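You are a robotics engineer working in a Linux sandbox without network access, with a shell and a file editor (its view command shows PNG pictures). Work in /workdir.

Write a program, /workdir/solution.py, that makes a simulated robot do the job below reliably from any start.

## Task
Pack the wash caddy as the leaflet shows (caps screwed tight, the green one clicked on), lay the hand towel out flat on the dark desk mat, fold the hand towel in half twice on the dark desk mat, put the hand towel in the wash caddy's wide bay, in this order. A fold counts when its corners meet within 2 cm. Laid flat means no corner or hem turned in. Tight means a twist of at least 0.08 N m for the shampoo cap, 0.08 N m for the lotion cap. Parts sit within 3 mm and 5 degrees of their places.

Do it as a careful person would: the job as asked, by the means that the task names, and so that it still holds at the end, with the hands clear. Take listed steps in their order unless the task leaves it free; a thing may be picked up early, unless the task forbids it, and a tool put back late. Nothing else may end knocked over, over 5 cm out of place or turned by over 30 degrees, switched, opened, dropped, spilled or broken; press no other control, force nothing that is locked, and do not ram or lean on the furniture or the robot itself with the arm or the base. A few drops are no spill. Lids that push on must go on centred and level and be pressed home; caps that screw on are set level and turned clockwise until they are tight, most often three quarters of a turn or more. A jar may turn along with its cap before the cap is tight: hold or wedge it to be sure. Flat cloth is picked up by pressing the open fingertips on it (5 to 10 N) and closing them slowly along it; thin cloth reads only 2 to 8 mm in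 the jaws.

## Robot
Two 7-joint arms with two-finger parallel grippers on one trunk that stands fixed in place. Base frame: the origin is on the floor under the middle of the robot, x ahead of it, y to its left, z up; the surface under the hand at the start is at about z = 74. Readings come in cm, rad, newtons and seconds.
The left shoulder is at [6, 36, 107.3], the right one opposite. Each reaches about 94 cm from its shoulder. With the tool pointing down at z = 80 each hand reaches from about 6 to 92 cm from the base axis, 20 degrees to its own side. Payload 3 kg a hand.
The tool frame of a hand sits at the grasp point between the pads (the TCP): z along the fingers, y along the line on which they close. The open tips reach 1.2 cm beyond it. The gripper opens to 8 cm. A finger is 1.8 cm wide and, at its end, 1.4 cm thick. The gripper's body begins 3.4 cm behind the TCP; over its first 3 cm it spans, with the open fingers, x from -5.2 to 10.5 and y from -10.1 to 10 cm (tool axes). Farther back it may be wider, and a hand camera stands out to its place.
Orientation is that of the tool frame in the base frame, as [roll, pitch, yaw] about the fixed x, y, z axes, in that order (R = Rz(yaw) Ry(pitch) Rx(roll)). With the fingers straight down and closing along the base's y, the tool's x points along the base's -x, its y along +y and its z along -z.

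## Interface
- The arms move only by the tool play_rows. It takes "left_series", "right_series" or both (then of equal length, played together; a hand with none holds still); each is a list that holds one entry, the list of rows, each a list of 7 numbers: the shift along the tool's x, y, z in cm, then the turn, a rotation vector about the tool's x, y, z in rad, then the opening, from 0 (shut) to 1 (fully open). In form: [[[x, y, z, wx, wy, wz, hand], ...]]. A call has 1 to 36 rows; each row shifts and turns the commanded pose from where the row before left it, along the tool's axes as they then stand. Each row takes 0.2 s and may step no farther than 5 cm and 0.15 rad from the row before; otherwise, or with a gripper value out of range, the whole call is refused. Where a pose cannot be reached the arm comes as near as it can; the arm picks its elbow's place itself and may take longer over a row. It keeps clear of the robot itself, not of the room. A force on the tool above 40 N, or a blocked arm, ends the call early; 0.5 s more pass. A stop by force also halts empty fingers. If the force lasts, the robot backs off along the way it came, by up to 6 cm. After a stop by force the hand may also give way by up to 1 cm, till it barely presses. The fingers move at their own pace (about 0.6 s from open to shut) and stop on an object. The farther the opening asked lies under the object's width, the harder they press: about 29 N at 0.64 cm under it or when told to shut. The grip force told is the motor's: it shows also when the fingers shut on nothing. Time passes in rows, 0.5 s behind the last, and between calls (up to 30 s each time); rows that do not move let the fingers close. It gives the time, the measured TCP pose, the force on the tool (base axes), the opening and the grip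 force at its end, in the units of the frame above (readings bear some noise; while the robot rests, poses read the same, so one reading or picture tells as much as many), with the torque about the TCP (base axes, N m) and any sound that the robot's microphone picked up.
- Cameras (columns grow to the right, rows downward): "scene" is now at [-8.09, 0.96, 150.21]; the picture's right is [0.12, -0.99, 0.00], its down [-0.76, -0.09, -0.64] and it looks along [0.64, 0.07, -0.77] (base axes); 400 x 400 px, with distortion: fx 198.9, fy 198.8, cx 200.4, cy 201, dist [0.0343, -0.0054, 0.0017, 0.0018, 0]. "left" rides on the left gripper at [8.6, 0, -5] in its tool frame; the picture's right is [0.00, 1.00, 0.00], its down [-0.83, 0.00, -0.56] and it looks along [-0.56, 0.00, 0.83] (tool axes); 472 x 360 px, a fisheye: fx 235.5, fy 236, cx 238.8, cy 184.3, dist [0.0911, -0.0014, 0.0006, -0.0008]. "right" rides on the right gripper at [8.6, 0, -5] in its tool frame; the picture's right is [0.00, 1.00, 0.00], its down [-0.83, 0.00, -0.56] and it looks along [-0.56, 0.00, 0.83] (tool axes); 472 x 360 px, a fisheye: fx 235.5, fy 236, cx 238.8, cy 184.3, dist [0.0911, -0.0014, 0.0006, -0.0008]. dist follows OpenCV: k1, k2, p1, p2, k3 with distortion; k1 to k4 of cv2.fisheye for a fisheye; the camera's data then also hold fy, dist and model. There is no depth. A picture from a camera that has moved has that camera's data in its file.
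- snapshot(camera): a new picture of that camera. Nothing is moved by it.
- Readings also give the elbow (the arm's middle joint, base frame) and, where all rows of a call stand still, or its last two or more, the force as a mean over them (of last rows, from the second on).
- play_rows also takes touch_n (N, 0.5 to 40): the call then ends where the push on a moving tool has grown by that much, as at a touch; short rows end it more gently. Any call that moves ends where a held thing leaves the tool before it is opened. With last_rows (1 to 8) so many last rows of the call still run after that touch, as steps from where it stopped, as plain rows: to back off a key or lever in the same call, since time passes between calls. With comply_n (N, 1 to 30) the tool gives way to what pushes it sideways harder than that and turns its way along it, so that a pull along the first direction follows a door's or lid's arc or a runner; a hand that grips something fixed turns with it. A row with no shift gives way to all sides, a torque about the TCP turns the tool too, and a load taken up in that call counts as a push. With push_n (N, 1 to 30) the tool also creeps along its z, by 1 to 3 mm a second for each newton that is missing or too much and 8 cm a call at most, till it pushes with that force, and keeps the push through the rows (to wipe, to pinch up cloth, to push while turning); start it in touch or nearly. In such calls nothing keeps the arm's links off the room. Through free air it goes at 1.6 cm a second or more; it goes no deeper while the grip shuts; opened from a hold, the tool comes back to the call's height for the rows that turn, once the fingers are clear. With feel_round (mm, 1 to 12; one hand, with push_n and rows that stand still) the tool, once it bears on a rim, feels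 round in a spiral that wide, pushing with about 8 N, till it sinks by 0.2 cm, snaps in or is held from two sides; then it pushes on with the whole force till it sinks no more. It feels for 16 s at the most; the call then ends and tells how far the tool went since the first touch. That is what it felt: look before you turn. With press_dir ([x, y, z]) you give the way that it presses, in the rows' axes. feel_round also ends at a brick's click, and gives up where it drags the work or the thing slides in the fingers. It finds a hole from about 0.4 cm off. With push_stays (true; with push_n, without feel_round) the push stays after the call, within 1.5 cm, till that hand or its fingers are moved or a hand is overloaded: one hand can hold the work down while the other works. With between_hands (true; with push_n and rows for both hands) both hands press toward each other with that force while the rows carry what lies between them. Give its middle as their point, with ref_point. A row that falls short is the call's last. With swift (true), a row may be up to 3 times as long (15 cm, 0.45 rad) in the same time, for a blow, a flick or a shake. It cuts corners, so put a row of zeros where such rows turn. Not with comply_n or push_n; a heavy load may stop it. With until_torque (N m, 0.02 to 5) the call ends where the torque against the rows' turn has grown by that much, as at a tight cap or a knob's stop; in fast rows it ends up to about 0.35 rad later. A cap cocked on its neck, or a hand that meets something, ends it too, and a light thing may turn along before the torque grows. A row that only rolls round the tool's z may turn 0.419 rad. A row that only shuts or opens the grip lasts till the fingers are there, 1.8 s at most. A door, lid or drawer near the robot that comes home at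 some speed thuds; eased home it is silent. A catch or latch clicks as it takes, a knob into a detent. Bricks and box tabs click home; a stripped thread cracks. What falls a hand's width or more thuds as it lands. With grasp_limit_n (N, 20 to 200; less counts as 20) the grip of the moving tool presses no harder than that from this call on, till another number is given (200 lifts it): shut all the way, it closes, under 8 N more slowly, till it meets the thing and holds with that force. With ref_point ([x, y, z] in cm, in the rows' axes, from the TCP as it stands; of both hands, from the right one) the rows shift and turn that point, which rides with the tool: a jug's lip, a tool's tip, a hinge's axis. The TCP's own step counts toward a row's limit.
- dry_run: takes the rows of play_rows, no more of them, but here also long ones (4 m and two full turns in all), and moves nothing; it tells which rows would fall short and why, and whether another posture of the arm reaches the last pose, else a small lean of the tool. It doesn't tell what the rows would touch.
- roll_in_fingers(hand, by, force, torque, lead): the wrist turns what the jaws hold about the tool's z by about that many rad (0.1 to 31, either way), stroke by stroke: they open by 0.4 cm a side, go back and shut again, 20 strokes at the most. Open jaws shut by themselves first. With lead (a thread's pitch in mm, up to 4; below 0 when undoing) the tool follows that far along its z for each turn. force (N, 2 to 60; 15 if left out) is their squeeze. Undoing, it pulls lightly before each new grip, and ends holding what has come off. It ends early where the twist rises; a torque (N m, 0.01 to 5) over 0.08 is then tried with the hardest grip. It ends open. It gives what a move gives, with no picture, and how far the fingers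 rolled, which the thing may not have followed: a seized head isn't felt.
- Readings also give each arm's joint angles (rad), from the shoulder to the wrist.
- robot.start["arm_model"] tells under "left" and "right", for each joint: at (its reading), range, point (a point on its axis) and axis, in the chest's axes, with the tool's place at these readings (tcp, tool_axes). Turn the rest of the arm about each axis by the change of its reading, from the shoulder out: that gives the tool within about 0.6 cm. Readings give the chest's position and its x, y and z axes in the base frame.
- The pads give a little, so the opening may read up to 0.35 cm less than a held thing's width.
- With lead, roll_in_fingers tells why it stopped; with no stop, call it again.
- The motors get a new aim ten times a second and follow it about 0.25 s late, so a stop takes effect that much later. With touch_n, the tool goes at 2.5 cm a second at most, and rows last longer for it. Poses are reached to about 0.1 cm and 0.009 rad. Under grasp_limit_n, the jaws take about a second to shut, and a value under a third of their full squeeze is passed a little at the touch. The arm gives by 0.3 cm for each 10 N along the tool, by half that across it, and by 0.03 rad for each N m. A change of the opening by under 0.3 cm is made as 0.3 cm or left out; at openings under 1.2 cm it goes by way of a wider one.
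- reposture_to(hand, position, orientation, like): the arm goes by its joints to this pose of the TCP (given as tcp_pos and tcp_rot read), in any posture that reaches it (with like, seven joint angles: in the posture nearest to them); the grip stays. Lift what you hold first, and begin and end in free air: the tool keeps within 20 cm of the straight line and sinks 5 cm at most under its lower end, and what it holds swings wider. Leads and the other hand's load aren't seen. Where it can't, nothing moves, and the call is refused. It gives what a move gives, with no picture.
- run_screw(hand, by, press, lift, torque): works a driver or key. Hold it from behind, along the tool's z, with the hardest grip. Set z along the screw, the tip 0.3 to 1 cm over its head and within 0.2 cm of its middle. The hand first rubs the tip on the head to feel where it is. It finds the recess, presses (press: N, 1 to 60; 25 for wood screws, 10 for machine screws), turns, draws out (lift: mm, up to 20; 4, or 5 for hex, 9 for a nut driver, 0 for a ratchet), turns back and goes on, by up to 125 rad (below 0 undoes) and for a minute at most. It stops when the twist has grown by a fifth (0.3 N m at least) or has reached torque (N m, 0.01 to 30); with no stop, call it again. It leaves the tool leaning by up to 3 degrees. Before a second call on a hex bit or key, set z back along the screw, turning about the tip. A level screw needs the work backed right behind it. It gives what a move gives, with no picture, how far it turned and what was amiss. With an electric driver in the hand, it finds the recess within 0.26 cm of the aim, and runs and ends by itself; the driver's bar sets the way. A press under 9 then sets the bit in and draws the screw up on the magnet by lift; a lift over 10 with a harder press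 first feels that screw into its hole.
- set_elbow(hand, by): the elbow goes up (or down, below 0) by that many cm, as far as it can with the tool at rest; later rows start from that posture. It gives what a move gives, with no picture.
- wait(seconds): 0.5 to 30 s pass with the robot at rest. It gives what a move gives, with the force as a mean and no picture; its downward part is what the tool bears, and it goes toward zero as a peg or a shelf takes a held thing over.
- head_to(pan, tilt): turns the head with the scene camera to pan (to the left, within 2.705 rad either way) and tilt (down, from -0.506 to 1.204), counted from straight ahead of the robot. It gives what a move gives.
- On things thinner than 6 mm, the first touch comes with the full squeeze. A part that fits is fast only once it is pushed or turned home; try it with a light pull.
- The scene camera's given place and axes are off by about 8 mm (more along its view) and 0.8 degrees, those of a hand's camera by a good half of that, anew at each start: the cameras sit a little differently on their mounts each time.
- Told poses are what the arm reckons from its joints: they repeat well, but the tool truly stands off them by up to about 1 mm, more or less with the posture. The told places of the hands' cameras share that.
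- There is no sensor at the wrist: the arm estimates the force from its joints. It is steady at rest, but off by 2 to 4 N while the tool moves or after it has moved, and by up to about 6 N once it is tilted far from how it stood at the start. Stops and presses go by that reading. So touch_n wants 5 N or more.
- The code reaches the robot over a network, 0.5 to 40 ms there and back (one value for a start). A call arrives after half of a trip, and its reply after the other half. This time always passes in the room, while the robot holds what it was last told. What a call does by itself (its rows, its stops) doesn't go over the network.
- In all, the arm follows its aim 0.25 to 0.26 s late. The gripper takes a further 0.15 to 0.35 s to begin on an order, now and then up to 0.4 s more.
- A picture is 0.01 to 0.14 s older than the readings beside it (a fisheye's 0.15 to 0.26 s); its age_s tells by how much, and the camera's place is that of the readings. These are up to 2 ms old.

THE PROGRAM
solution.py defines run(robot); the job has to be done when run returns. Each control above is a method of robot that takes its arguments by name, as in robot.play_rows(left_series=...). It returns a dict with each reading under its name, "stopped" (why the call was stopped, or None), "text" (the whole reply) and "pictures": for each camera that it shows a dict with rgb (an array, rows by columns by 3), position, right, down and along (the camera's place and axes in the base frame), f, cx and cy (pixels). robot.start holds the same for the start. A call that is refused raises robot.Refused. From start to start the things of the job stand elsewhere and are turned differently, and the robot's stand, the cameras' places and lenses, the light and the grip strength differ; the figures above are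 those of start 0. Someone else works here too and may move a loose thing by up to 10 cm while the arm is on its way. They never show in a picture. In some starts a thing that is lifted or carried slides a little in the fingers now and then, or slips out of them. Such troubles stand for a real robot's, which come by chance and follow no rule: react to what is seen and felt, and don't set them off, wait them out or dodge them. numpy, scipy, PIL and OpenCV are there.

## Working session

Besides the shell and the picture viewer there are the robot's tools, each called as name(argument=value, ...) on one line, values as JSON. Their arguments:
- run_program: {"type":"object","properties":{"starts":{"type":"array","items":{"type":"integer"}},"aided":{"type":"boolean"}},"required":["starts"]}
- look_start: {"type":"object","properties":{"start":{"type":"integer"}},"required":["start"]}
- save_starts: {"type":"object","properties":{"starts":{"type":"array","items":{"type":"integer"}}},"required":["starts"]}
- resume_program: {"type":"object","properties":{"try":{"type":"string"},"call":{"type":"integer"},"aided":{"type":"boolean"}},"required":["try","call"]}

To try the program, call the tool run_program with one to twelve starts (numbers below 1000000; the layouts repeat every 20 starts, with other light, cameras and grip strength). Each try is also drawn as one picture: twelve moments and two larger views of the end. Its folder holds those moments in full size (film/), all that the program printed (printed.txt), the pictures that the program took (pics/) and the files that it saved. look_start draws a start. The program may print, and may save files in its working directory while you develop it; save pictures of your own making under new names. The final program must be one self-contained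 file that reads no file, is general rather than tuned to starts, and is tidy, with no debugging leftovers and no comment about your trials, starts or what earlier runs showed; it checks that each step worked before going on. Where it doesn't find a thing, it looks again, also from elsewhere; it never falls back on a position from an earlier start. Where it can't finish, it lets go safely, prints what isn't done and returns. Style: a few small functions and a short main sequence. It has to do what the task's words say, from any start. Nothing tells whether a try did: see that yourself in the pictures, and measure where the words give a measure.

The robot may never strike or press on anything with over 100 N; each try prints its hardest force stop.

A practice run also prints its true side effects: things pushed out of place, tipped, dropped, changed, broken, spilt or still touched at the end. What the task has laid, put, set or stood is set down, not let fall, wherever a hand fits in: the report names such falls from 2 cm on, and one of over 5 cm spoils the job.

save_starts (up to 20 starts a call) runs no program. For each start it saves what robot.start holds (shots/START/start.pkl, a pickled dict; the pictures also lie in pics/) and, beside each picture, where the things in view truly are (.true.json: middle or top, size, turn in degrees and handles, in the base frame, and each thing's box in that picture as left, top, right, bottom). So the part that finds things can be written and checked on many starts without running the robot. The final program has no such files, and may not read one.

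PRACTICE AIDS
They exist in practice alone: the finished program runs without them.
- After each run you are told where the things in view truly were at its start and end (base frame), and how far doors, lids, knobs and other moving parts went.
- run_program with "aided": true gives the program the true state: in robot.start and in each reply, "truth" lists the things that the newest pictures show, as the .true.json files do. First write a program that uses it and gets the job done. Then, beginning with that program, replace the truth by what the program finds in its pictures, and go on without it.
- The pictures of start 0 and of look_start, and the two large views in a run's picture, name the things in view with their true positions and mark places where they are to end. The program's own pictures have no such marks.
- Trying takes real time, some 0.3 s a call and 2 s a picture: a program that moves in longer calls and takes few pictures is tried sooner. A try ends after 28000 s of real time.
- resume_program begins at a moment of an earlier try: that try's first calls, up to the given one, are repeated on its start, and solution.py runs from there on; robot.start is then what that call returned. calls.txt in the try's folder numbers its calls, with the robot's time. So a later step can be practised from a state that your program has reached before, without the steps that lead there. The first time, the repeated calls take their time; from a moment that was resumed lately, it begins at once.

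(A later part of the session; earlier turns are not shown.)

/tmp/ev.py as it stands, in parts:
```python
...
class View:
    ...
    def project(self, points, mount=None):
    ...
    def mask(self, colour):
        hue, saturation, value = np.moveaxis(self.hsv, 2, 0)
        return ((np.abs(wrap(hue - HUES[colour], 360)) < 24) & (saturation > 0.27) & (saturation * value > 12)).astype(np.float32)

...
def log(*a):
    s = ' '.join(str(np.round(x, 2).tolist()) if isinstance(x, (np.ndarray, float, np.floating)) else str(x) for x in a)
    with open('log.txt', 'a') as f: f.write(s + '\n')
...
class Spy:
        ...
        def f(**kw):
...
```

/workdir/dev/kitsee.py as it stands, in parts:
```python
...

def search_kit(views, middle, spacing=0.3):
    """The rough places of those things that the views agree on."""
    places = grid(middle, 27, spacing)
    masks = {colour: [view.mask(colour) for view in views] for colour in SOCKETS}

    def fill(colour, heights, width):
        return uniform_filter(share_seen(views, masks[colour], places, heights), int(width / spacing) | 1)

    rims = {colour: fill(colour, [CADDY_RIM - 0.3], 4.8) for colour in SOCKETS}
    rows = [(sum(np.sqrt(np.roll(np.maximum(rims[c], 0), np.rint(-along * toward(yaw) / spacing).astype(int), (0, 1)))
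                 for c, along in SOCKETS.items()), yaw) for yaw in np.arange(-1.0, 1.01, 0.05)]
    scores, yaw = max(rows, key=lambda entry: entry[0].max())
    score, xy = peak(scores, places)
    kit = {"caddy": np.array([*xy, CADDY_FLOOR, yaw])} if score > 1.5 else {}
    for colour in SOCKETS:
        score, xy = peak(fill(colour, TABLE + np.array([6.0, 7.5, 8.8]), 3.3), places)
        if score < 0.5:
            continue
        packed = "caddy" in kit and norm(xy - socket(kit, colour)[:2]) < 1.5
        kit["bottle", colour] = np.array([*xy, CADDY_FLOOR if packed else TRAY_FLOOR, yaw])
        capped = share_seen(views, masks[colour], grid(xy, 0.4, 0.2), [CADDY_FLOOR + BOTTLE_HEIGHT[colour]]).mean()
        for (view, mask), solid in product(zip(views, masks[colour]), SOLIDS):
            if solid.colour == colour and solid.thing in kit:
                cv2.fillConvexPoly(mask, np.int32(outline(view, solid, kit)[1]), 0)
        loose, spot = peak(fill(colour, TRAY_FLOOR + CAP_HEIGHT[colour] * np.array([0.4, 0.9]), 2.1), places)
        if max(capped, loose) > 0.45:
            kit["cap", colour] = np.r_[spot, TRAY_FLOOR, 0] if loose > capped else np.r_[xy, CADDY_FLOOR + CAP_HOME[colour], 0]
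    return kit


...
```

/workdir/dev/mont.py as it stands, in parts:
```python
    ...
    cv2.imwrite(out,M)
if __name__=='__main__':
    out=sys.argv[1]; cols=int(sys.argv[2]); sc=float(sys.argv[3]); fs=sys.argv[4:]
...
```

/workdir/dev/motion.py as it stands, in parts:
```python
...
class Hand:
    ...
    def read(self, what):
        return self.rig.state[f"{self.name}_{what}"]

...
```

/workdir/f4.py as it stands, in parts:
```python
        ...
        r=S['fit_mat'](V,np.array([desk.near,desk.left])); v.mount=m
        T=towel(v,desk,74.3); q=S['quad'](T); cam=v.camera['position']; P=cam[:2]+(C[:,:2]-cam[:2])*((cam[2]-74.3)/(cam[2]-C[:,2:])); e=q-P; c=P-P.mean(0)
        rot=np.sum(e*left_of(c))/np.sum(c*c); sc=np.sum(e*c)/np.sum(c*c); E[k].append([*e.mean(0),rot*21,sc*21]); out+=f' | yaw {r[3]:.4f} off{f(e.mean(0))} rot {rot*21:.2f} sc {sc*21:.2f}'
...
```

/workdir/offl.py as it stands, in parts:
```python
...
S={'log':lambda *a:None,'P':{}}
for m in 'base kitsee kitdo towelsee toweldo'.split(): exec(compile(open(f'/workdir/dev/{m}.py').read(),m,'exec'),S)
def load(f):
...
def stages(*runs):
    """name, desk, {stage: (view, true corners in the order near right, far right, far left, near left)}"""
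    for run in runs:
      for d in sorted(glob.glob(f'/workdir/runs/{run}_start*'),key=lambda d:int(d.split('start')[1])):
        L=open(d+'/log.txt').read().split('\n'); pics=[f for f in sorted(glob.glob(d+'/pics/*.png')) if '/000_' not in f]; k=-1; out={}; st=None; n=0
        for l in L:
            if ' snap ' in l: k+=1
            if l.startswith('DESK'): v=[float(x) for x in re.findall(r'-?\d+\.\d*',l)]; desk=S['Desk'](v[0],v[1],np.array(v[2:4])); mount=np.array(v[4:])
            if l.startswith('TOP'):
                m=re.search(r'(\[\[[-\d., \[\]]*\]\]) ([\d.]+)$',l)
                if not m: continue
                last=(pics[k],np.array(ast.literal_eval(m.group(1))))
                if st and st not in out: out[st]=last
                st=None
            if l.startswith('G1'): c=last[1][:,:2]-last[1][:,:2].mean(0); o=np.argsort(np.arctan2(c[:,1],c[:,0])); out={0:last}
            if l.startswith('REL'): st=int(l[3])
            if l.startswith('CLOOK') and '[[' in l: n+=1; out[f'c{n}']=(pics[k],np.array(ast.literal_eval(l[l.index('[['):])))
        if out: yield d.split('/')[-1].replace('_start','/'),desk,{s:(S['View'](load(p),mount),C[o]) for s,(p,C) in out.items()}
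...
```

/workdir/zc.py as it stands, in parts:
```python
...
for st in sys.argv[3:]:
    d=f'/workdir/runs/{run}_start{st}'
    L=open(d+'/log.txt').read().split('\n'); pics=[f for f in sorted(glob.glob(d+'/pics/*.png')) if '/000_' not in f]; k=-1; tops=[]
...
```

```bash
cd /workdir; grep -l -i -E 'left the tool|leaves the tool|slipped|no longer' runs/*/log.txt runs/*/printed.txt 2>/dev/null; grep -h -i -E 'left the tool|leaves the tool|slipped|no longer' runs/*/log.txt | cut -c1-330 | head -20; echo; grep -h 'heard' runs/015_*/log.txt | cut -c1-100,190-330; grep -c . runs/015_*/log.txt; grep -h TROUBLE runs/01[45]_*/log.txt | sort | uniq -c
```

```text
runs/004_start17/log.txt
runs/005_start4/log.txt
runs/014_start21/log.txt
runs/014_start23/log.txt
runs/014_start26/log.txt
runs/014_start29/log.txt
runs/014_start33/log.txt
runs/017_start3/log.txt
runs/019_start7/log.txt
runs/022_start1/log.txt
runs/022_start19/log.txt
runs/022_start3/log.txt
runs/022_start7/log.txt
runs/022_start8/log.txt
runs/022_start9/log.txt
runs/023_start7/log.txt
runs/014_start21/printed.txt
runs/014_start23/printed.txt
runs/014_start26/printed.txt
runs/014_start29/printed.txt
runs/014_start33/printed.txt
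runs/017_start3/printed.txt
runs/019_start7/printed.txt
runs/022_start1/printed.txt
runs/022_start19/printed.txt
runs/022_start3/printed.txt
runs/022_start7/printed.txt
runs/022_start8/printed.txt
runs/022_start9/printed.txt
  #15 t=59.4 r=209   l:p[51.17, 44.06, 84.87] F[1.2, 0.5, 0.9] g0.0 q[0.1, 0.2, -0.3, 2.5, 0.1, 0.4, 1.3] r:p[51.34, 6.95, 84.68] F[0.7, -1.3, 0.0] g0.0 q[0.5, 0.6, 0.3, 1.9, -0.3, 0.7, -0.7] stopped in row 4 (right hand): the held thing left the tool; the commanded pose is now the measured one
  #30 t=153.2 r=86   r:p[62.44, 7.06, 77.72] F[0.6, 1.2, -1.7] g0.0 q[0.4, 0.9, 0.3, 1.5, -0.3, 0.8, -0.8] stopped in row 3 (right hand): the held thing left the tool; the commanded pose is now the measured one
  #87 t=164.0 r=356   r:p[58.05, -42.89, 85.02] F[-0.5, 1.1, -1.2] g2.56 q[-0.0, 0.4, -0.1, 2.1, 0.0, 0.9, -0.1] stopped in row 3 (right hand): the held thing left the tool; the commanded pose is now the measured one
TROUBLE stopped in row 3 (right hand): the held thing left the tool; the commanded pose is now the measured one
  #275 t=535.1 r=1332   r:p[54.45, -41.89, 102.11] F[0.6, 2.6, -2.1] g2.21 q[0.7, -0.2, -0.7, 2.4, -0.4, 0.9, -1.4] heard: thud stopped in row 20 (right hand): the held thing left the tool; the commanded pose is now the measured one
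TROUBLE stopped in row 20 (right hand): the held thing left the tool; the commanded pose is now the measured one
  #73 t=128.4 r=284   r:p[50.2, -45.95, 102.98] F[-2.0, 0.5, 1.2] g0.0 q[0.3, -0.2, -0.4, 2.4, -0.3, 1.0, -1.0] heard: thud stopped in row 7 (right hand): the held thing left the tool; the commanded pose is now the measured one
TROUBLE stopped in row 7 (right hand): the held thing left the tool; the commanded pose is now the measured one
  #107 t=200.2 r=467   r:p[35.5, -37.36, 102.05] F[0.2, 2.1, 0.8] g0.0 q[0.1, -0.6, -0.1, 2.7, -0.1, 1.2, -0.0] stopped in row 5 (right hand): the held thing left the tool; the commanded pose is now the measured one
TROUBLE stopped in row 5 (right hand): the held thing left the tool; the commanded pose is now the measured one
  #209 t=399.7 r=998   r:p[43.94, -28.2, 102.57] F[-1.7, -0.5, -0.4] g0.0 q[0.1, -0.4, 0.1, 2.5, 0.2, 1.1, 0.7] heard: thud stopped in row 7 (right hand): the held thing left the tool; the commanded pose is now the measured one
TROUBLE stopped in row 7 (right hand): the held thing left the tool; the commanded pose is now the measured one
  #318 t=613.1 r=1475   r:p[40.68, -35.66, 103.09] F[0.3, -1.0, 1.5] g0.88 q[0.3, -0.5, -0.2, 2.6, -0.2, 1.2, -0.5] heard: thud stopped in row 9 (right hand): the held thing left the tool; the commanded pose is now the measured one
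TROUBLE stopped in row 9 (right hand): the held thing left the tool; the commanded pose is now the measured one
  #51 t=139.2 r=492   l:p[61.44, 45.68, 76.62] F[-0.7, 1.6, -1.9] g0.0 q[0.0, 0.6, -0.2, 2.1, 0.2, 0.4, -2.2] r:p[62.55, -0.79, 76.81] F[0.6, 0.1, -0.2] g0.42 q[0.3, 0.8, 0.3, 1.7, -0.4, 0.7, -1.0] stopped in row 3 (left hand): the held thing left the tool; the commanded pose is now the measured one
TROUBLE stopped in row 3 (left hand): the held thing left the tool; the commanded pose is now the measured one
  #37 t=301.1 r=414  {'push_n': 10} l:p[60.17, 11.26, 77.34] F[-1.7, -1.7, 5.7] g3.78 q[0.7, 0.7, -0.3, 2.0, 0.4, 0.5, 0.1] stops so far: 2, the hardest at 40 N stopped in row 7 (left hand): the held thing left the tool; the commanded pose is now the measured one
  #47 t=121.2 r=325   l:p[48.98, 35.79, 76.93] F[-0.2, -0.8, 0.5] g0.0 q[-0.2, 0.4, 0.3, 2.7, 0.6, -0.1, -0.7] stopped in row 3 (left hand): the held thing left the tool; the commanded pose is now the measured one
TROUBLE stopped in row 3 (left hand): the held thing left the tool; the commanded pose is now the measured one
  #57 t=141.4 r=378   l:p[56.25, 38.21, 101.46] F[-0.1, 0.0, -0.1] g0.0 q[0.2, -0.1, -0.3, 2.4, 0.0, 0.7, 0.0] stopped in row 8 (left hand): the held thing left the tool; the commanded pose is now the measured one

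  #116 t=326.0 r=738  {'touch_n': 6} r:p[50.22, -31.94, 85.52] F[1.1, 2.3, -1.7] g2.85 q[0.1, 0.2, 0 changed by as much as was asked; the commanded pose now lies on the row's line, as far along as the tool got
  #117 t=326.8 r=757  {'touch_n': 6} r:p[45.0, -36.98, 85.43] F[-0.6, -0.7, 0.8] g2.88 q[0.2, 0.1, -ol changed by as much as was asked; the commanded pose now lies on the row's line, as far along as the tool got
  #145 t=385.8 r=868  {'touch_n': 6} r:p[35.06, -36.85, 85.4] F[1.0, 2.4, -2.7] g2.87 q[-0.2, -0.2, ol changed by as much as was asked; the commanded pose now lies on the row's line, as far along as the tool got
  #119 t=328.5 r=739  {'push_n': 25, 'press_dir': [-0.25, -0.0, 0.97]} r:p[35.32, -21.71, 85.33] F[-
  #134 t=377.4 r=843  {'push_n': 10, 'press_dir': [-0.25, 0.0, 0.97]} r:p[35.25, -26.67, 85.47] F[-0
  #118 t=326.8 r=725  {'touch_n': 6} r:p[40.15, -36.73, 85.49] F[-1.6, 1.9, 0.7] g2.86 q[-0.1, -0.0,tool changed by as much as was asked; the commanded pose now lies on the row's line, as far along as the tool got
runs/015_start21/log.txt:157
runs/015_start23/log.txt:161
runs/015_start26/log.txt:210
runs/015_start29/log.txt:159
runs/015_start33/log.txt:195
runs/015_start47/log.txt:160
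     32 TROUBLE cannot get a steady sight of ['caddy']
     12 TROUBLE cannot get a steady sight of [('bottle', 'green')]
      1 TROUBLE stopped in row 20 (right hand): the held thing left the tool; the commanded pose is now the measured one
      1 TROUBLE stopped in row 3 (right hand): the held thing left the tool; the commanded pose is now the measured one
      1 TROUBLE stopped in row 5 (right hand): the held thing left the tool; the commanded pose is now the measured one
      2 TROUBLE stopped in row 7 (right hand): the held thing left the tool; the commanded pose is now the measured one
      1 TROUBLE stopped in row 9 (right hand): the held thing left the tool; the commanded pose is now the measured one
      4 TROUBLE the grip missed ('bottle', 'green')
      2 TROUBLE the grip missed ('cap', 'pink')
```

```bash
cd /workdir; grep -n -B8 -A14 '#87 t=164.0' runs/014_start21/log.txt | cut -c1-260; echo; grep -h 'snap' runs/015_*/log.txt | grep heard | sed -E 's/F\[.*q\[[^]]*\]//' | cut -c1-200; grep -h -E 'SLIDE' runs/015_*/log.txt | cut -c1-20 | tr '\n' ' '
```

```text
92-  #81 snap right
93-KIT {'caddy': [-0.09, -0.06, 74.6, 0.0], 'bp': [-0.14, -0.01, 74.59, 0.03], 'cp': [-0.09, -0.07, 74.4], 'bg': [-0.03, -0.03, 74.39, -0.02], 'cg': [-0.05, -0.05, 74.39], 'bb': [-0.06, -0.02, 74.39, 0.02], 'cb': [-0.07, -0.05, 74.39]} [-0.488, 0.329, 0.637, -
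94-  #82 t=157.4 r=341   r:p[58.03, -42.93, 89.95] F[1.3, 0.3, -0.8] g6.21 q[-0.0, 0.3, -0.1, 2.1, 0.0, 1.0, -0.1]
95-  #83 snap right
96-AIM [('bottle', 'green')] 1.0 [[-0.03, 0.03]]
97-  #84 t=158.6 r=345   r:p[58.07, -42.92, 87.9] F[0.9, 0.5, -0.7] g6.21 q[-0.0, 0.3, -0.1, 2.1, 0.0, 0.9, -0.1]
98-  #85 t=161.1 r=349  {'touch_n': 8} r:p[58.07, -42.9, 82.92] F[1.5, 0.2, -1.7] g6.21 q[-0.0, 0.4, -0.1, 2.1, 0.0, 0.8, -0.1]
99-  #86 t=162.6 r=353   r:p[58.05, -42.89, 82.9] F[1.6, 0.2, -1.2] g3.55 q[-0.0, 0.4, -0.1, 2.1, 0.0, 0.8, -0.1]
100:  #87 t=164.0 r=356   r:p[58.05, -42.89, 85.02] F[-0.5, 1.1, -1.2] g2.56 q[-0.0, 0.4, -0.1, 2.1, 0.0, 0.9, -0.1] stopped in row 3 (right hand): the held thing left the tool; the commanded pose is now the measured one
101-TROUBLE stopped in row 3 (right hand): the held thing left the tool; the commanded pose is now the measured one
102-  #88 t=165.5 r=359   r:p[58.06, -42.89, 85.02] F[-0.3, 1.0, -1.5] g5.54 q[-0.0, 0.4, -0.1, 2.1, 0.0, 0.9, -0.1]
103-  #89 t=166.7 r=361   r:p[58.02, -42.92, 90.04] F[1.9, 1.2, -1.4] g5.54 q[-0.0, 0.3, -0.1, 2.1, 0.0, 1.0, -0.1]
104-  #90 t=170.8 r=367   r:p[54.42, -41.77, 96.97] F[2.0, 1.4, -0.8] g5.54 q[-0.0, -0.0, -0.0, 2.4, -0.4, 0.8, -1.4]
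105-  #91 snap right
106-  #92 t=174.8 r=375   r:p[56.41, -39.86, 98.03] F[2.2, 1.7, -2.0] g5.54 q[-0.0, 0.1, -0.1, 2.1, -0.0, 1.1, -0.1]
107-  #93 snap right
108-  #94 t=178.4 r=382   r:p[61.41, -36.82, 97.01] F[0.5, 1.1, -1.3] g5.54 q[0.0, 0.2, -0.1, 2.1, 0.3, 1.0, 1.0]
109-  #95 snap right
110-KIT {'caddy': [-0.09, -0.06, 74.6, 0.0], 'bp': [-0.14, -0.0, 74.6, 0.02], 'cp': [-0.08, -0.07, 74.39], 'bg': [-0.12, -0.01, 74.39, -0.02], 'cg': [-0.07, -0.05, 74.38], 'bb': [-0.08, -0.04, 74.39, 0.01], 'cb': [-0.07, -0.07, 74.38]} [-0.488, 0.329, 0.637, -
111-  #96 t=182.8 r=390   r:p[58.1, -42.97, 89.92] F[0.8, 1.0, 0.0] g6.14 q[-0.1, 0.3, -0.1, 2.1, -0.0, 1.0, -0.1]
112-  #97 snap right
113-AIM [('bottle', 'green')] 1.0 [[-0.01, 0.05]]
114-  #98 t=183.7 r=393   r:p[58.09, -42.98, 88.02] F[1.8, 2.4, -0.5] g6.14 q[-0.1, 0.3, -0.1, 2.1, -0.0, 0.9, -0.1]

  #116 t=326.0 r=738  {'touch_n': 6} r:p[50.22, -31.94, 85.52]  heard: snap stopped in row 10 (right hand): the force on the tool changed by as much as was asked; the commanded pose now lies on the ro
  #117 t=326.8 r=757  {'touch_n': 6} r:p[45.0, -36.98, 85.43]  heard: snap stopped in row 10 (right hand): the force on the tool changed by as much as was asked; the commanded pose now lies on the row
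  #145 t=385.8 r=868  {'touch_n': 6} r:p[35.06, -36.85, 85.4]  heard: snap stopped in row 10 (right hand): the force on the tool changed by as much as was asked; the commanded pose now lies on the row
  #119 t=328.5 r=739  {'push_n': 25, 'press_dir': [-0.25, -0.0, 0.97]} r:p[35.32, -21.71, 85.33]  heard: snap
  #134 t=377.4 r=843  {'push_n': 10, 'press_dir': [-0.25, 0.0, 0.97]} r:p[35.25, -26.67, 85.47]  heard: snap
  #118 t=326.8 r=725  {'touch_n': 6} r:p[40.15, -36.73, 85.49]  heard: snap stopped in row 10 (right hand): the force on the tool changed by as much as was asked; the commanded pose now lies on the ro
SLIDE -0.03 [0.2, 0. SLIDE 0.07 [0.1, 0.2 SLIDE 0.02 [0.2, 0.1 SLIDE 0.02 [0.1, 0.1 SLIDE 0.02 [0.1, 0.1 SLIDE -0.13 [0.0, 0. SLIDE 0.1 [0.1, 0.1, SLIDE -0.05 [0.1, 0. SLIDE -0.05 [0.1, 0. SLIDE -0.0 [0.0, 0.0 SLIDE -0.05 [0.0, 0. SLIDE -0.13 [0.1, 0. SLIDE -0.03 [0.0, 0. SLIDE -0.1 [0.0, 0.1 SLIDE -0.0 [0.0, 0.0 SLIDE -0.0 [0.0, 0.0 SLIDE -0.03 [0.0, 0. SLIDE -0.0 [0.1, 0.1 
```

```bash
cd /workdir; sed -E 's/F\[[^]]*\]//; s/q\[[^]]*\]//' runs/015_start26/log.txt | cut -c1-200 | sed -n 75,210p | grep -v snap
```

```text
  #63 t=116.0 r=228   r:p[46.31, -41.85, 96.97]  g5.47 
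SURVEY [np.float64(0.9), np.float64(0.85), np.float64(1.0), np.float64(0.91), np.float64(0.97), np.float64(0.9), np.float64(1.0)]
KIT {'caddy': [-0.1, -0.11, 74.6, -0.0], 'bp': [-0.14, -0.07, 74.59, -0.0], 'cp': [-0.17, -0.11, 74.4], 'bg': [-0.1, -0.02, 74.59, 0.02], 'cg': [-0.19, -0.14, 74.4], 'bb': [-0.09, -0.06, 74.59, -0.0],
  #65 t=123.2 r=238   r:p[43.3, -54.69, 82.21]  g5.47 
AIM [('cap', 'pink')] 1.0 [[0.03, -0.03]]
  #67 t=124.2 r=242   r:p[43.41, -54.7, 80.11]  g5.47 
  #68 t=126.5 r=246  {'touch_n': 8} r:p[43.36, -54.57, 76.13]  g5.47 
  #69 t=128.2 r=248   r:p[43.35, -54.57, 76.13]  g0.0 
TROUBLE the grip missed ('cap', 'pink')
  #70 t=129.9 r=250   r:p[43.35, -54.57, 76.13]  g5.47 
  #71 t=131.5 r=252   r:p[43.28, -54.56, 90.48]  g5.47 
  #72 t=133.6 r=255   r:p[39.42, -46.85, 96.98]  g5.47 
  #74 t=137.6 r=261   r:p[41.4, -44.87, 98.03]  g5.47 
  #76 t=141.2 r=267   r:p[46.37, -41.85, 97.07]  g5.47 
SURVEY [np.float64(0.95), np.float64(0.85), np.float64(1.0), np.float64(0.9), np.float64(0.94), np.float64(0.87), np.float64(1.0)]
KIT {'caddy': [-0.11, -0.12, 74.6, -0.0], 'bp': [-0.17, -0.09, 74.59, -0.01], 'cp': [-0.16, -0.13, 74.39], 'bg': [-0.12, -0.05, 74.59, -0.01], 'cg': [-0.19, -0.16, 74.41], 'bb': [-0.07, -0.06, 74.59, 
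  #78 t=148.6 r=277   r:p[48.68, -47.55, 82.03]  g5.47 
AIM [('cap', 'pink')] 0.97 [[0.01, 0.03]]
  #80 t=149.8 r=281   r:p[48.62, -47.66, 80.05]  g5.47 
  #81 t=151.9 r=283  {'touch_n': 8} r:p[48.66, -47.58, 76.13]  g5.47 
  #82 t=153.6 r=286   r:p[48.63, -47.57, 76.18]  g2.83 
  #83 t=154.6 r=288   r:p[48.64, -47.6, 77.62]  g2.83 
  #84 t=159.1 r=298   r:p[51.57, -36.97, 89.78]  g2.83 
AIM ['caddy', ('bottle', 'pink')] 0.64 [[0.11, 0.1], [-0.02, 0.09]]
SLIDE 0.1 [0.1, 0.1, 0.1, 0.1, 0.1, 0.1, 0.2, 0.5, 0.6, 0.2, 0.2, 0.2, 0.2, 0.2, 0.2, 0.2, 0.3, 0.2, 0.2, 0.3, 0.3, 0.3, 0.3, 0.2, 0.3, 0.3, 0.3, 0.3, 0.3, 0.3, 0.3, 0.2]
  #86 t=160.4 r=303   r:p[51.48, -36.97, 87.13]  g2.83 
SPY over neck ('cap', 'pink') [51.52, -36.94, 84.8, 0.0, 0.0, 0.0] [51.6, -37.0, 86.3] [51.7, -36.9, 79.6]
  #88 t=161.7 r=307  {'touch_n': 6} r:p[51.56, -36.93, 86.2]  g2.83  stopped in row 4 (right hand): the force on the tool changed by as much as was asked; the commanded pose now lies on the row's line
  #89 t=163.6 r=312  {'push_n': 10, 'press_dir': [-0.0, -0.0, 1.0]} r:p[51.58, -36.97, 85.43]  g2.83 
  #90 t=222.6 r=456 roll_in_fingers {'by': 16, 'force': 20, 'torque': 0.15, 'lead': 3} r:p[51.62, -36.87, 85.15]  g4.45  fingers rolled: 12.689 strokes: 7 stopped: the twist at the wrist rose to the t
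  #91 t=224.2 r=460   r:p[51.62, -36.86, 85.15]  g5.55 
  #92 t=225.1 r=462   r:p[51.6, -36.87, 90.46]  g5.55 
  #93 t=228.4 r=468   r:p[39.47, -46.84, 97.04]  g5.55 
  #95 t=232.4 r=476   r:p[41.38, -44.85, 98.07]  g5.55 
  #97 t=236.1 r=484   r:p[46.5, -41.74, 96.98]  g5.55 
SURVEY [np.float64(0.93), np.float64(0.7), np.float64(0.92), np.float64(0.95), np.float64(0.83), np.float64(1.0)]
  #99 t=240.3 r=496   r:p[38.41, -37.88, 91.99]  g5.55 
SURVEY [np.float64(0.92), np.float64(0.74), np.float64(0.88), np.float64(0.7), np.float64(0.89), np.float64(1.0)]
  #101 t=244.6 r=506   r:p[38.42, -51.82, 92.0]  g5.55 
SURVEY [np.float64(0.87), np.float64(0.68), np.float64(0.87), np.float64(0.73), np.float64(0.75), np.float64(1.0)]
  #103 t=250.3 r=520   r:p[49.46, -47.78, 93.0]  g5.55 
SURVEY [np.float64(0.87), np.float64(0.71), np.float64(0.8), np.float64(0.81), np.float64(0.75), np.float64(1.0)]
  #105 t=256.2 r=533   r:p[43.53, -44.82, 105.02]  g5.55 
SURVEY [np.float64(0.88), np.float64(0.77), np.float64(0.75), np.float64(0.81), np.float64(0.83), np.float64(0.79), np.float64(1.0)]
KIT {'caddy': [-0.19, -0.09, 74.6, -0.01], 'bp': [-0.13, -0.09, 74.59, -0.02], 'cp': [-0.08, -0.09, 82.94], 'bg': [-0.06, -0.04, 74.58, -0.01], 'cg': [-0.19, -0.12, 74.41], 'bb': [-0.13, -0.03, 74.57,
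  #107 t=262.1 r=548   r:p[34.8, -54.47, 82.02]  g5.55 
AIM [('cap', 'blue')] 0.89 [[0.08, -0.06]]
  #109 t=263.2 r=551   r:p[34.84, -54.57, 80.09]  g5.55 
  #110 t=265.3 r=555  {'touch_n': 8} r:p[34.81, -54.61, 76.06]  g5.55 
  #111 t=266.8 r=559   r:p[34.82, -54.59, 76.07]  g2.83 
  #112 t=267.8 r=562   r:p[34.95, -54.59, 77.71]  g2.83 
  #113 t=272.3 r=573   r:p[43.22, -36.88, 89.68]  g2.83 
AIM ['caddy', ('bottle', 'blue')] 1.0 [[0.01, 0.03], [-0.09, 0.05]]
SLIDE -0.05 [0.1, 0.1, 0.1, 0.1, 0.4, 0.6, 0.4, 0.2, 0.2, 0.2, 0.2, 0.1, 0.2, 0.2, 0.2, 0.2, 0.2, 0.2, 0.2, 0.2, 0.2, 0.2, 0.2, 0.2, 0.2, 0.2, 0.2, 0.2, 0.2, 0.2, 0.2, 0.2]
  #115 t=273.5 r=578   r:p[43.34, -36.9, 87.0]  g2.83 
SPY over neck ('cap', 'blue') [43.32, -36.91, 84.65, 0.0, 0.0, 0.0] [43.4, -36.9, 86.4] [43.5, -36.9, 79.6]
  #117 t=275.1 r=585  {'touch_n': 6} r:p[43.29, -36.87, 85.29]  g2.83  stopped in row 5 (right hand): the force on the tool changed by as much as was asked; the commanded pose now lies on the row's li
  #118 t=333.9 r=742 roll_in_fingers {'by': 16, 'force': 20, 'torque': 0.15, 'lead': 3} r:p[43.44, -36.83, 84.65]  g4.41  fingers rolled: 12.689 strokes: 7 stopped: the twist at the wrist rose to the 
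  #119 t=335.4 r=745   r:p[43.44, -36.83, 84.65]  g5.49 
  #120 t=336.4 r=746   r:p[43.41, -36.83, 90.57]  g5.49 
  #121 t=339.5 r=751   r:p[39.32, -46.96, 96.96]  g5.49 
  #123 t=343.5 r=759   r:p[41.39, -44.85, 98.04]  g5.49 
  #125 t=347.1 r=767   r:p[46.29, -41.92, 97.01]  g5.49 
SURVEY [np.float64(0.97), np.float64(0.7), np.float64(0.94), np.float64(0.98), np.float64(0.89), np.float64(1.0)]
  #127 t=351.2 r=778   r:p[38.3, -38.01, 92.0]  g5.49 
SURVEY [np.float64(0.94), np.float64(0.68), np.float64(0.91), np.float64(0.73), np.float64(0.95), np.float64(1.0)]
  #129 t=355.1 r=789   r:p[38.34, -51.89, 91.9]  g5.49 
SURVEY [np.float64(0.89), np.float64(0.63), np.float64(0.87), np.float64(0.75), np.float64(0.75), np.float64(0.9)]
  #131 t=360.9 r=800   r:p[49.32, -47.9, 93.02]  g5.49 
SURVEY [np.float64(0.86), np.float64(0.66), np.float64(0.78), np.float64(0.79), np.float64(0.75), np.float64(0.92)]
  #133 t=366.7 r=813   r:p[43.34, -45.05, 105.01]  g5.49 
SURVEY [np.float64(0.88), np.float64(0.72), np.float64(0.74), np.float64(0.8), np.float64(0.82), np.float64(0.79), np.float64(0.93)]
KIT {'caddy': [-0.18, -0.07, 74.6, -0.01], 'bp': [-0.14, -0.06, 74.59, -0.01], 'cp': [-0.06, -0.07, 82.92], 'bg': [-0.07, -0.02, 74.58, 0.0], 'cg': [-0.18, -0.11, 74.4], 'bb': [-0.11, -0.02, 74.58, -0
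  #135 t=372.9 r=826   r:p[51.69, -54.53, 82.77]  g5.49 
AIM [('cap', 'green')] 0.9 [[0.07, 0.13]]
  #137 t=373.9 r=830   r:p[51.92, -54.58, 80.82]  g5.49 
  #138 t=376.3 r=833  {'touch_n': 8} r:p[51.9, -54.54, 76.79]  g5.49 
  #139 t=377.8 r=837   r:p[51.9, -54.55, 76.79]  g2.87 
  #140 t=378.7 r=839   r:p[51.77, -54.51, 78.22]  g2.87 
  #141 t=382.0 r=852   r:p[35.06, -36.87, 92.02]  g2.87 
AIM ['caddy', ('bottle', 'green')] 0.45 [[0.17, -0.04], [-0.1, -0.02]]
SLIDE -0.05 [0.1, 0.2, 0.2, 0.1, 0.3, 0.3, 0.3, 0.2, 0.2, 0.2, 0.2, 0.2, 0.2, 0.2, 0.2, 0.2, 0.2, 0.2, 0.2, 0.2, 0.2, 0.2, 0.2, 0.2, 0.2, 0.1, 0.1, 0.1, 0.1, 0.1, 0.1, 0.1]
  #143 t=383.3 r=858   r:p[35.06, -36.78, 89.23]  g2.87 
SPY over neck ('cap', 'green') [35.08, -36.83, 85.45, 0.0, 0.25, 0.0] [35.1, -36.8, 88.7] [35.2, -36.8, 80.4]
  #146 t=388.9 r=880  {'push_n': 25, 'press_dir': [-0.25, -0.0, 0.97]} r:p[35.34, -36.91, 85.37]  g2.87 
  #147 t=391.4 r=887   r:p[35.34, -36.9, 85.39]  g5.45 
  #148 t=392.4 r=888   r:p[35.13, -36.86, 89.57]  g5.45 
  #149 t=396.5 r=896   r:p[39.44, -46.95, 96.97]  g5.45 
  #151 t=400.5 r=905   r:p[41.4, -44.95, 98.03]  g5.45 
  #153 t=404.1 r=913   r:p[46.38, -41.93, 97.0]  g5.45 
SURVEY [np.float64(0.99), np.float64(0.7), np.float64(0.94), np.float64(0.95), np.float64(0.91), np.float64(1.0)]
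  #155 t=408.2 r=923   r:p[38.44, -37.94, 92.02]  g5.45 
SURVEY [np.float64(0.95), np.float64(0.66), np.float64(0.92), np.float64(1.0), np.float64(0.95), np.float64(1.0)]
  #157 t=412.3 r=932   r:p[38.41, -51.95, 92.01]  g5.45 
SURVEY [np.float64(0.89), np.float64(0.62), np.float64(0.86), np.float64(0.99), np.float64(0.73), np.float64(0.94)]
  #159 t=418.3 r=945   r:p[49.37, -47.84, 92.97]  g5.45 
SURVEY [np.float64(0.87), np.float64(0.66), np.float64(0.69), np.float64(0.72), np.float64(0.95)]
  #161 t=423.6 r=958   r:p[43.44, -44.98, 105.0]  g5.45 
SURVEY [np.float64(0.89), np.float64(0.71), np.float64(0.72), np.float64(0.78), np.float64(0.82), np.float64(0.74), np.float64(0.96)]
KIT {'caddy': [-0.18, -0.07, 74.6, -0.01], 'bp': [-0.13, -0.07, 74.59, -0.0], 'cp': [-0.06, -0.09, 82.94], 'bg': [-0.04, 0.04, 74.59, -0.02], 'cg': [-0.05, 0.01, 82.94], 'bb': [-0.12, -0.01, 74.58, -0
```

```bash
cd /workdir; cat > ks.py <<'E'
# offline surveys of a run: ks.py RUN START...
import sys,re,glob,json,ast,cv2,numpy as np
S={'log':lambda *a:None,'P':{}}
for m in 'base kitsee kitdo'.split():
    src=open(f'/workdir/dev/{m}.py').read().replace("        if max(capped, loose) > 0.45:","        DBG.append(f'{colour[0]} c{capped:.2f} l{loose:.2f}')\n        if max(capped, loose) > 0.45:").replace("        if score < 0.5:\n","        DBG.append(f'b{score:.2f}')\n        if score < 0.5:\n")
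    exec(compile(src,m,'exec'),S)
DBG=S['DBG']=[]
def load(f):
    x=json.load(open(f[:-4]+'.json')); x={k:(np.array(v) if isinstance(v,list) else v) for k,v in x.items()}; x['rgb']=cv2.imread(f)[:,:,::-1].copy(); return x
def surveys(run,st):
    d=f'/workdir/runs/{run}_start{st}'; L=open(d+'/log.txt').read().split('\n'); pics=[f for f in sorted(glob.glob(d+'/pics/*.png')) if '/000_' not in f]; k=-1; cur=[]
    for l in L:
        if ' snap ' in l: k+=1; cur.append(pics[k])
        if l.startswith(('AIM','SPY')): cur=[]
        if l.startswith('KIT'):
            mount=np.array(ast.literal_eval(l[l.rindex('['):])); yield [p for p in cur if 'right' in p],mount; cur=[]
if __name__=='__main__':
  for st in sys.argv[2:]:
    mid=None
    for ps,mount in surveys(sys.argv[1],st):
        views=[S['View'](load(p),mount) for p in ps]
        if mid is None: mid=views[1].camera['position'][:2]+[10,0]
        DBG.clear(); kit=S['search_kit'](views[:3],mid); mid=kit['caddy'][:2]+[0,-8]
        print(st,len(ps),ps[0][-14:],' '.join(DBG))
E
python3 ks.py 015 21 23 26 29 33 47
```

```text
21 6 /003_right.png b0.76 p c0.00 l0.74 b0.81 g c0.00 l0.99 b0.83 b c0.00 l0.98
21 3 /033_right.png b0.78 p c0.00 l0.71 b0.81 g c0.00 l0.98 b0.82 b c0.00 l1.00
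21 3 /055_right.png b0.78 p c0.00 l1.00 b0.88 g c0.00 l0.98 b0.82 b c0.00 l1.00
21 3 /077_right.png b0.79 p c0.00 l1.00 b0.87 g c0.02 l1.00 b0.80 b c0.00 l1.00
21 3 /101_right.png b0.94 p c1.00 l0.27 b0.87 g c0.03 l1.00 b0.80 b c0.00 l1.00
21 3 /125_right.png b0.93 p c1.00 l0.24 b0.88 g c0.04 l1.00 b0.98 b c1.00 l0.29Traceback (most recent call last):
  File "/workdir/ks.py", line 20, in <module>
    for ps,mount in surveys(sys.argv[1],st):
                    ~~~~~~~^^^^^^^^^^^^^^^^
  File "/workdir/ks.py", line 13, in surveys
    if ' snap ' in l: k+=1; cur.append(pics[k])
                                       ~~~~^^^
IndexError: list index out of range
```

```bash
cd /workdir; ls runs/015_start21/pics/*.png | wc -l; grep -c ' snap ' runs/015_start21/log.txt; ls runs/015_start26/pics/*.png | wc -l;  grep -c ' snap ' runs/015_start26/log.txt; sed -i "s/        if ' snap ' in l: k+=1; cur.append(pics\[k\])/        if ' snap ' in l:\n            k+=1\n            if k>=len(pics): return\n            cur.append(pics[k])/" ks.py; python3 ks.py 015 23 26 29 33 47
```

```text
43
41
59
57
23 6 /003_right.png b0.76 p c0.00 l0.70 b0.81 g c0.00 l0.98 b0.82 b c0.00 l0.98
23 3 /033_right.png b0.78 p c0.00 l0.72 b0.80 g c0.00 l0.97 b0.81 b c0.00 l1.00
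23 3 /055_right.png b0.77 p c0.00 l1.00 b0.89 g c0.01 l0.97 b0.81 b c0.00 l1.00
23 3 /078_right.png b0.78 p c0.00 l1.00 b0.89 g c0.00 l1.00 b0.78 b c0.00 l1.00
23 3 /103_right.png b0.92 p c0.95 l0.17 b0.88 g c0.00 l1.00 b0.78 b c0.00 l1.00
23 3 /126_right.png b0.91 p c0.90 l0.14 b0.88 g c0.02 l1.00 b0.98 b c1.00 l0.29
26 6 /003_right.png b0.76 p c0.00 l0.84 b0.82 g c0.00 l1.00 b0.82 b c0.00 l0.99
26 3 /033_right.png b0.78 p c0.00 l0.74 b0.80 g c0.00 l0.96 b0.82 b c0.00 l1.00
26 3 /054_right.png b0.78 p c0.00 l1.00 b0.88 g c0.00 l0.96 b0.82 b c0.00 l1.00
26 3 /076_right.png b0.78 p c0.00 l1.00 b0.87 g c0.00 l1.00 b0.78 b c0.04 l1.00
26 3 /092_right.png b0.78 p c0.00 l1.00 b0.88 g c0.01 l1.00 b0.77 b c0.00 l1.00
26 7 /117_right.png b0.91 p c0.67 l0.35 b0.89 g c0.00 l1.00 b0.78 b c0.06 l1.00
26 7 /149_right.png b0.90 p c0.67 l0.36 b0.89 g c0.03 l1.00 b0.98 b c1.00 l0.25
29 6 /003_right.png b0.77 p c0.00 l0.71 b0.81 g c0.00 l0.97 b0.83 b c0.00 l1.00
29 3 /033_right.png b0.78 p c0.00 l0.72 b0.81 g c0.00 l0.97 b0.84 b c0.00 l1.00
29 3 /055_right.png b0.78 p c0.00 l1.00 b0.90 g c0.00 l0.96 b0.83 b c0.00 l1.00
29 3 /077_right.png b0.79 p c0.00 l1.00 b0.90 g c0.05 l1.00 b0.80 b c0.00 l1.00
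29 3 /102_right.png b0.92 p c0.94 l0.32 b0.89 g c0.04 l1.00 b0.80 b c0.00 l1.00
29 3 /126_right.png b0.92 p c1.00 l0.31 b0.90 g c0.08 l1.00 b0.99 b c1.00 l0.55
29 3 /149_right.png b0.92 p c0.97 l0.31 b0.98 g c1.00 l0.54 b0.99 b c1.00 l0.54
33 6 /003_right.png b0.76 p c0.00 l0.71 b0.82 g c0.00 l0.98 b0.82 b c0.00 l0.98
33 3 /033_right.png b0.72 p c0.00 l0.76 b0.80 g c0.00 l0.97 b0.82 b c0.00 l1.00
33 3 /055_right.png b0.71 p c0.02 l1.00 b0.89 g c0.04 l0.97 b0.82 b c0.00 l1.00
33 3 /077_right.png b0.72 p c0.01 l1.00 b0.89 g c0.02 l1.00 b0.79 b c0.00 l1.00
33 7 /102_right.png b0.85 p c0.67 l0.35 b0.89 g c0.00 l1.00 b0.79 b c0.00 l1.00
33 7 /136_right.png b0.85 p c0.67 l0.33 b0.89 g c0.00 l1.00 b0.99 b c1.00 l0.35
33 7 /168_right.png b0.83 p c0.67 l0.34 b0.98 g c1.00 l0.37 b0.99 b c1.00 l0.38
47 6 /003_right.png b0.75 p c0.00 l0.81 b0.82 g c0.00 l1.00 b0.83 b c0.00 l0.92
47 3 /033_right.png b0.78 p c0.00 l0.72 b0.79 g c0.00 l0.97 b0.82 b c0.00 l1.00
47 3 /055_right.png b0.77 p c0.00 l1.00 b0.89 g c0.03 l0.97 b0.82 b c0.00 l1.00
47 3 /077_right.png b0.78 p c0.00 l1.00 b0.88 g c0.02 l1.00 b0.79 b c0.00 l1.00
47 4 /101_right.png b0.91 p c0.85 l0.31 b0.89 g c0.00 l1.00 b0.79 b c0.02 l1.00
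47 3 /128_right.png b0.92 p c0.83 l0.32 b0.88 g c0.00 l1.00 b0.99 b c1.00 l0.36
```

```bash
cd /workdir; cat > t1.py <<'E'
from ks import *
out=[]
for st in ('26','33'):
  for ps,mount in surveys('015',st):
    if len(ps)==7:
        views=[S['View'](load(p),mount) for p in ps]
        mid=views[1].camera['position'][:2]+[10,0]
        for n in range(3,8):
            DBG.clear(); kit=S['search_kit'](views[:n],mid); print(st,n,' '.join(DBG),len(kit))
        row=[]
        for v in views[:4]:
            c=v.project(np.r_[kit['bottle','pink'][:2],83]).astype(int); im=np.uint8(np.clip(v.rgb[...,::-1],0,255)); m=np.uint8(np.dstack([v.mask('pink')*255]*3))
            cr=lambda im:cv2.resize(cv2.getRectSubPix(im,(100,100),tuple(map(float,c))),None,fx=2,fy=2,interpolation=cv2.INTER_NEAREST)
            row+=[cr(im),cr(m)]
            top=v.project(np.r_[kit['bottle','pink'][:2],84.6]).astype(int); print(v.hsv[top[1],top[0]])
        out.append(np.hstack(row)); break
cv2.imwrite('v/a.png',np.vstack(out))
E
python3 t1.py
```

```text
26 3 b0.90 p c0.67 l0.42 b0.90 g c0.01 l1.00 b0.78 b c0.00 l1.00 7
26 4 b0.88 p c0.75 l0.32 b0.84 g c0.00 l0.75 b0.78 b c0.00 l1.00 7
26 5 b0.84 p c0.80 l0.32 b0.87 g c0.00 l0.80 b0.79 b c0.00 l1.00 7
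26 6 b0.85 p c0.83 l0.25 b0.78 g c0.05 l0.83 b0.82 b c0.00 l1.00 7
26 7 b0.87 p c0.86 l0.28 b0.80 g c0.04 l0.86 b0.82 b c0.00 l1.00 7
[345.80905     0.3780206 193.59969  ]
[30.982286    0.05696976 31.889015  ]
[345.3873       0.41739625 152.81729   ]
[345.52957      0.35739848 160.83421   ]
33 3 b0.85 p c0.67 l0.32 b0.88 g c0.00 l1.00 b0.79 b c0.00 l1.00 7
33 4 b0.84 p c0.75 l0.26 b0.83 g c0.00 l0.75 b0.79 b c0.00 l1.00 7
33 5 b0.84 p c0.80 l0.26 b0.86 g c0.00 l0.79 b0.80 b c0.00 l1.00 7
33 6 b0.85 p c0.83 l0.21 b0.77 g c0.05 l0.81 b0.83 b c0.00 l1.00 7
33 7 b0.87 p c0.85 l0.28 b0.79 g c0.09 l0.84 b0.83 b c0.00 l1.00 7
[346.52692      0.38253045 156.96634   ]
[2.3349857e+01 2.7942562e-02 2.9228563e+01]
[344.95374      0.41297102 173.98415   ]
[344.47653     0.3473226 164.30002  ]
```

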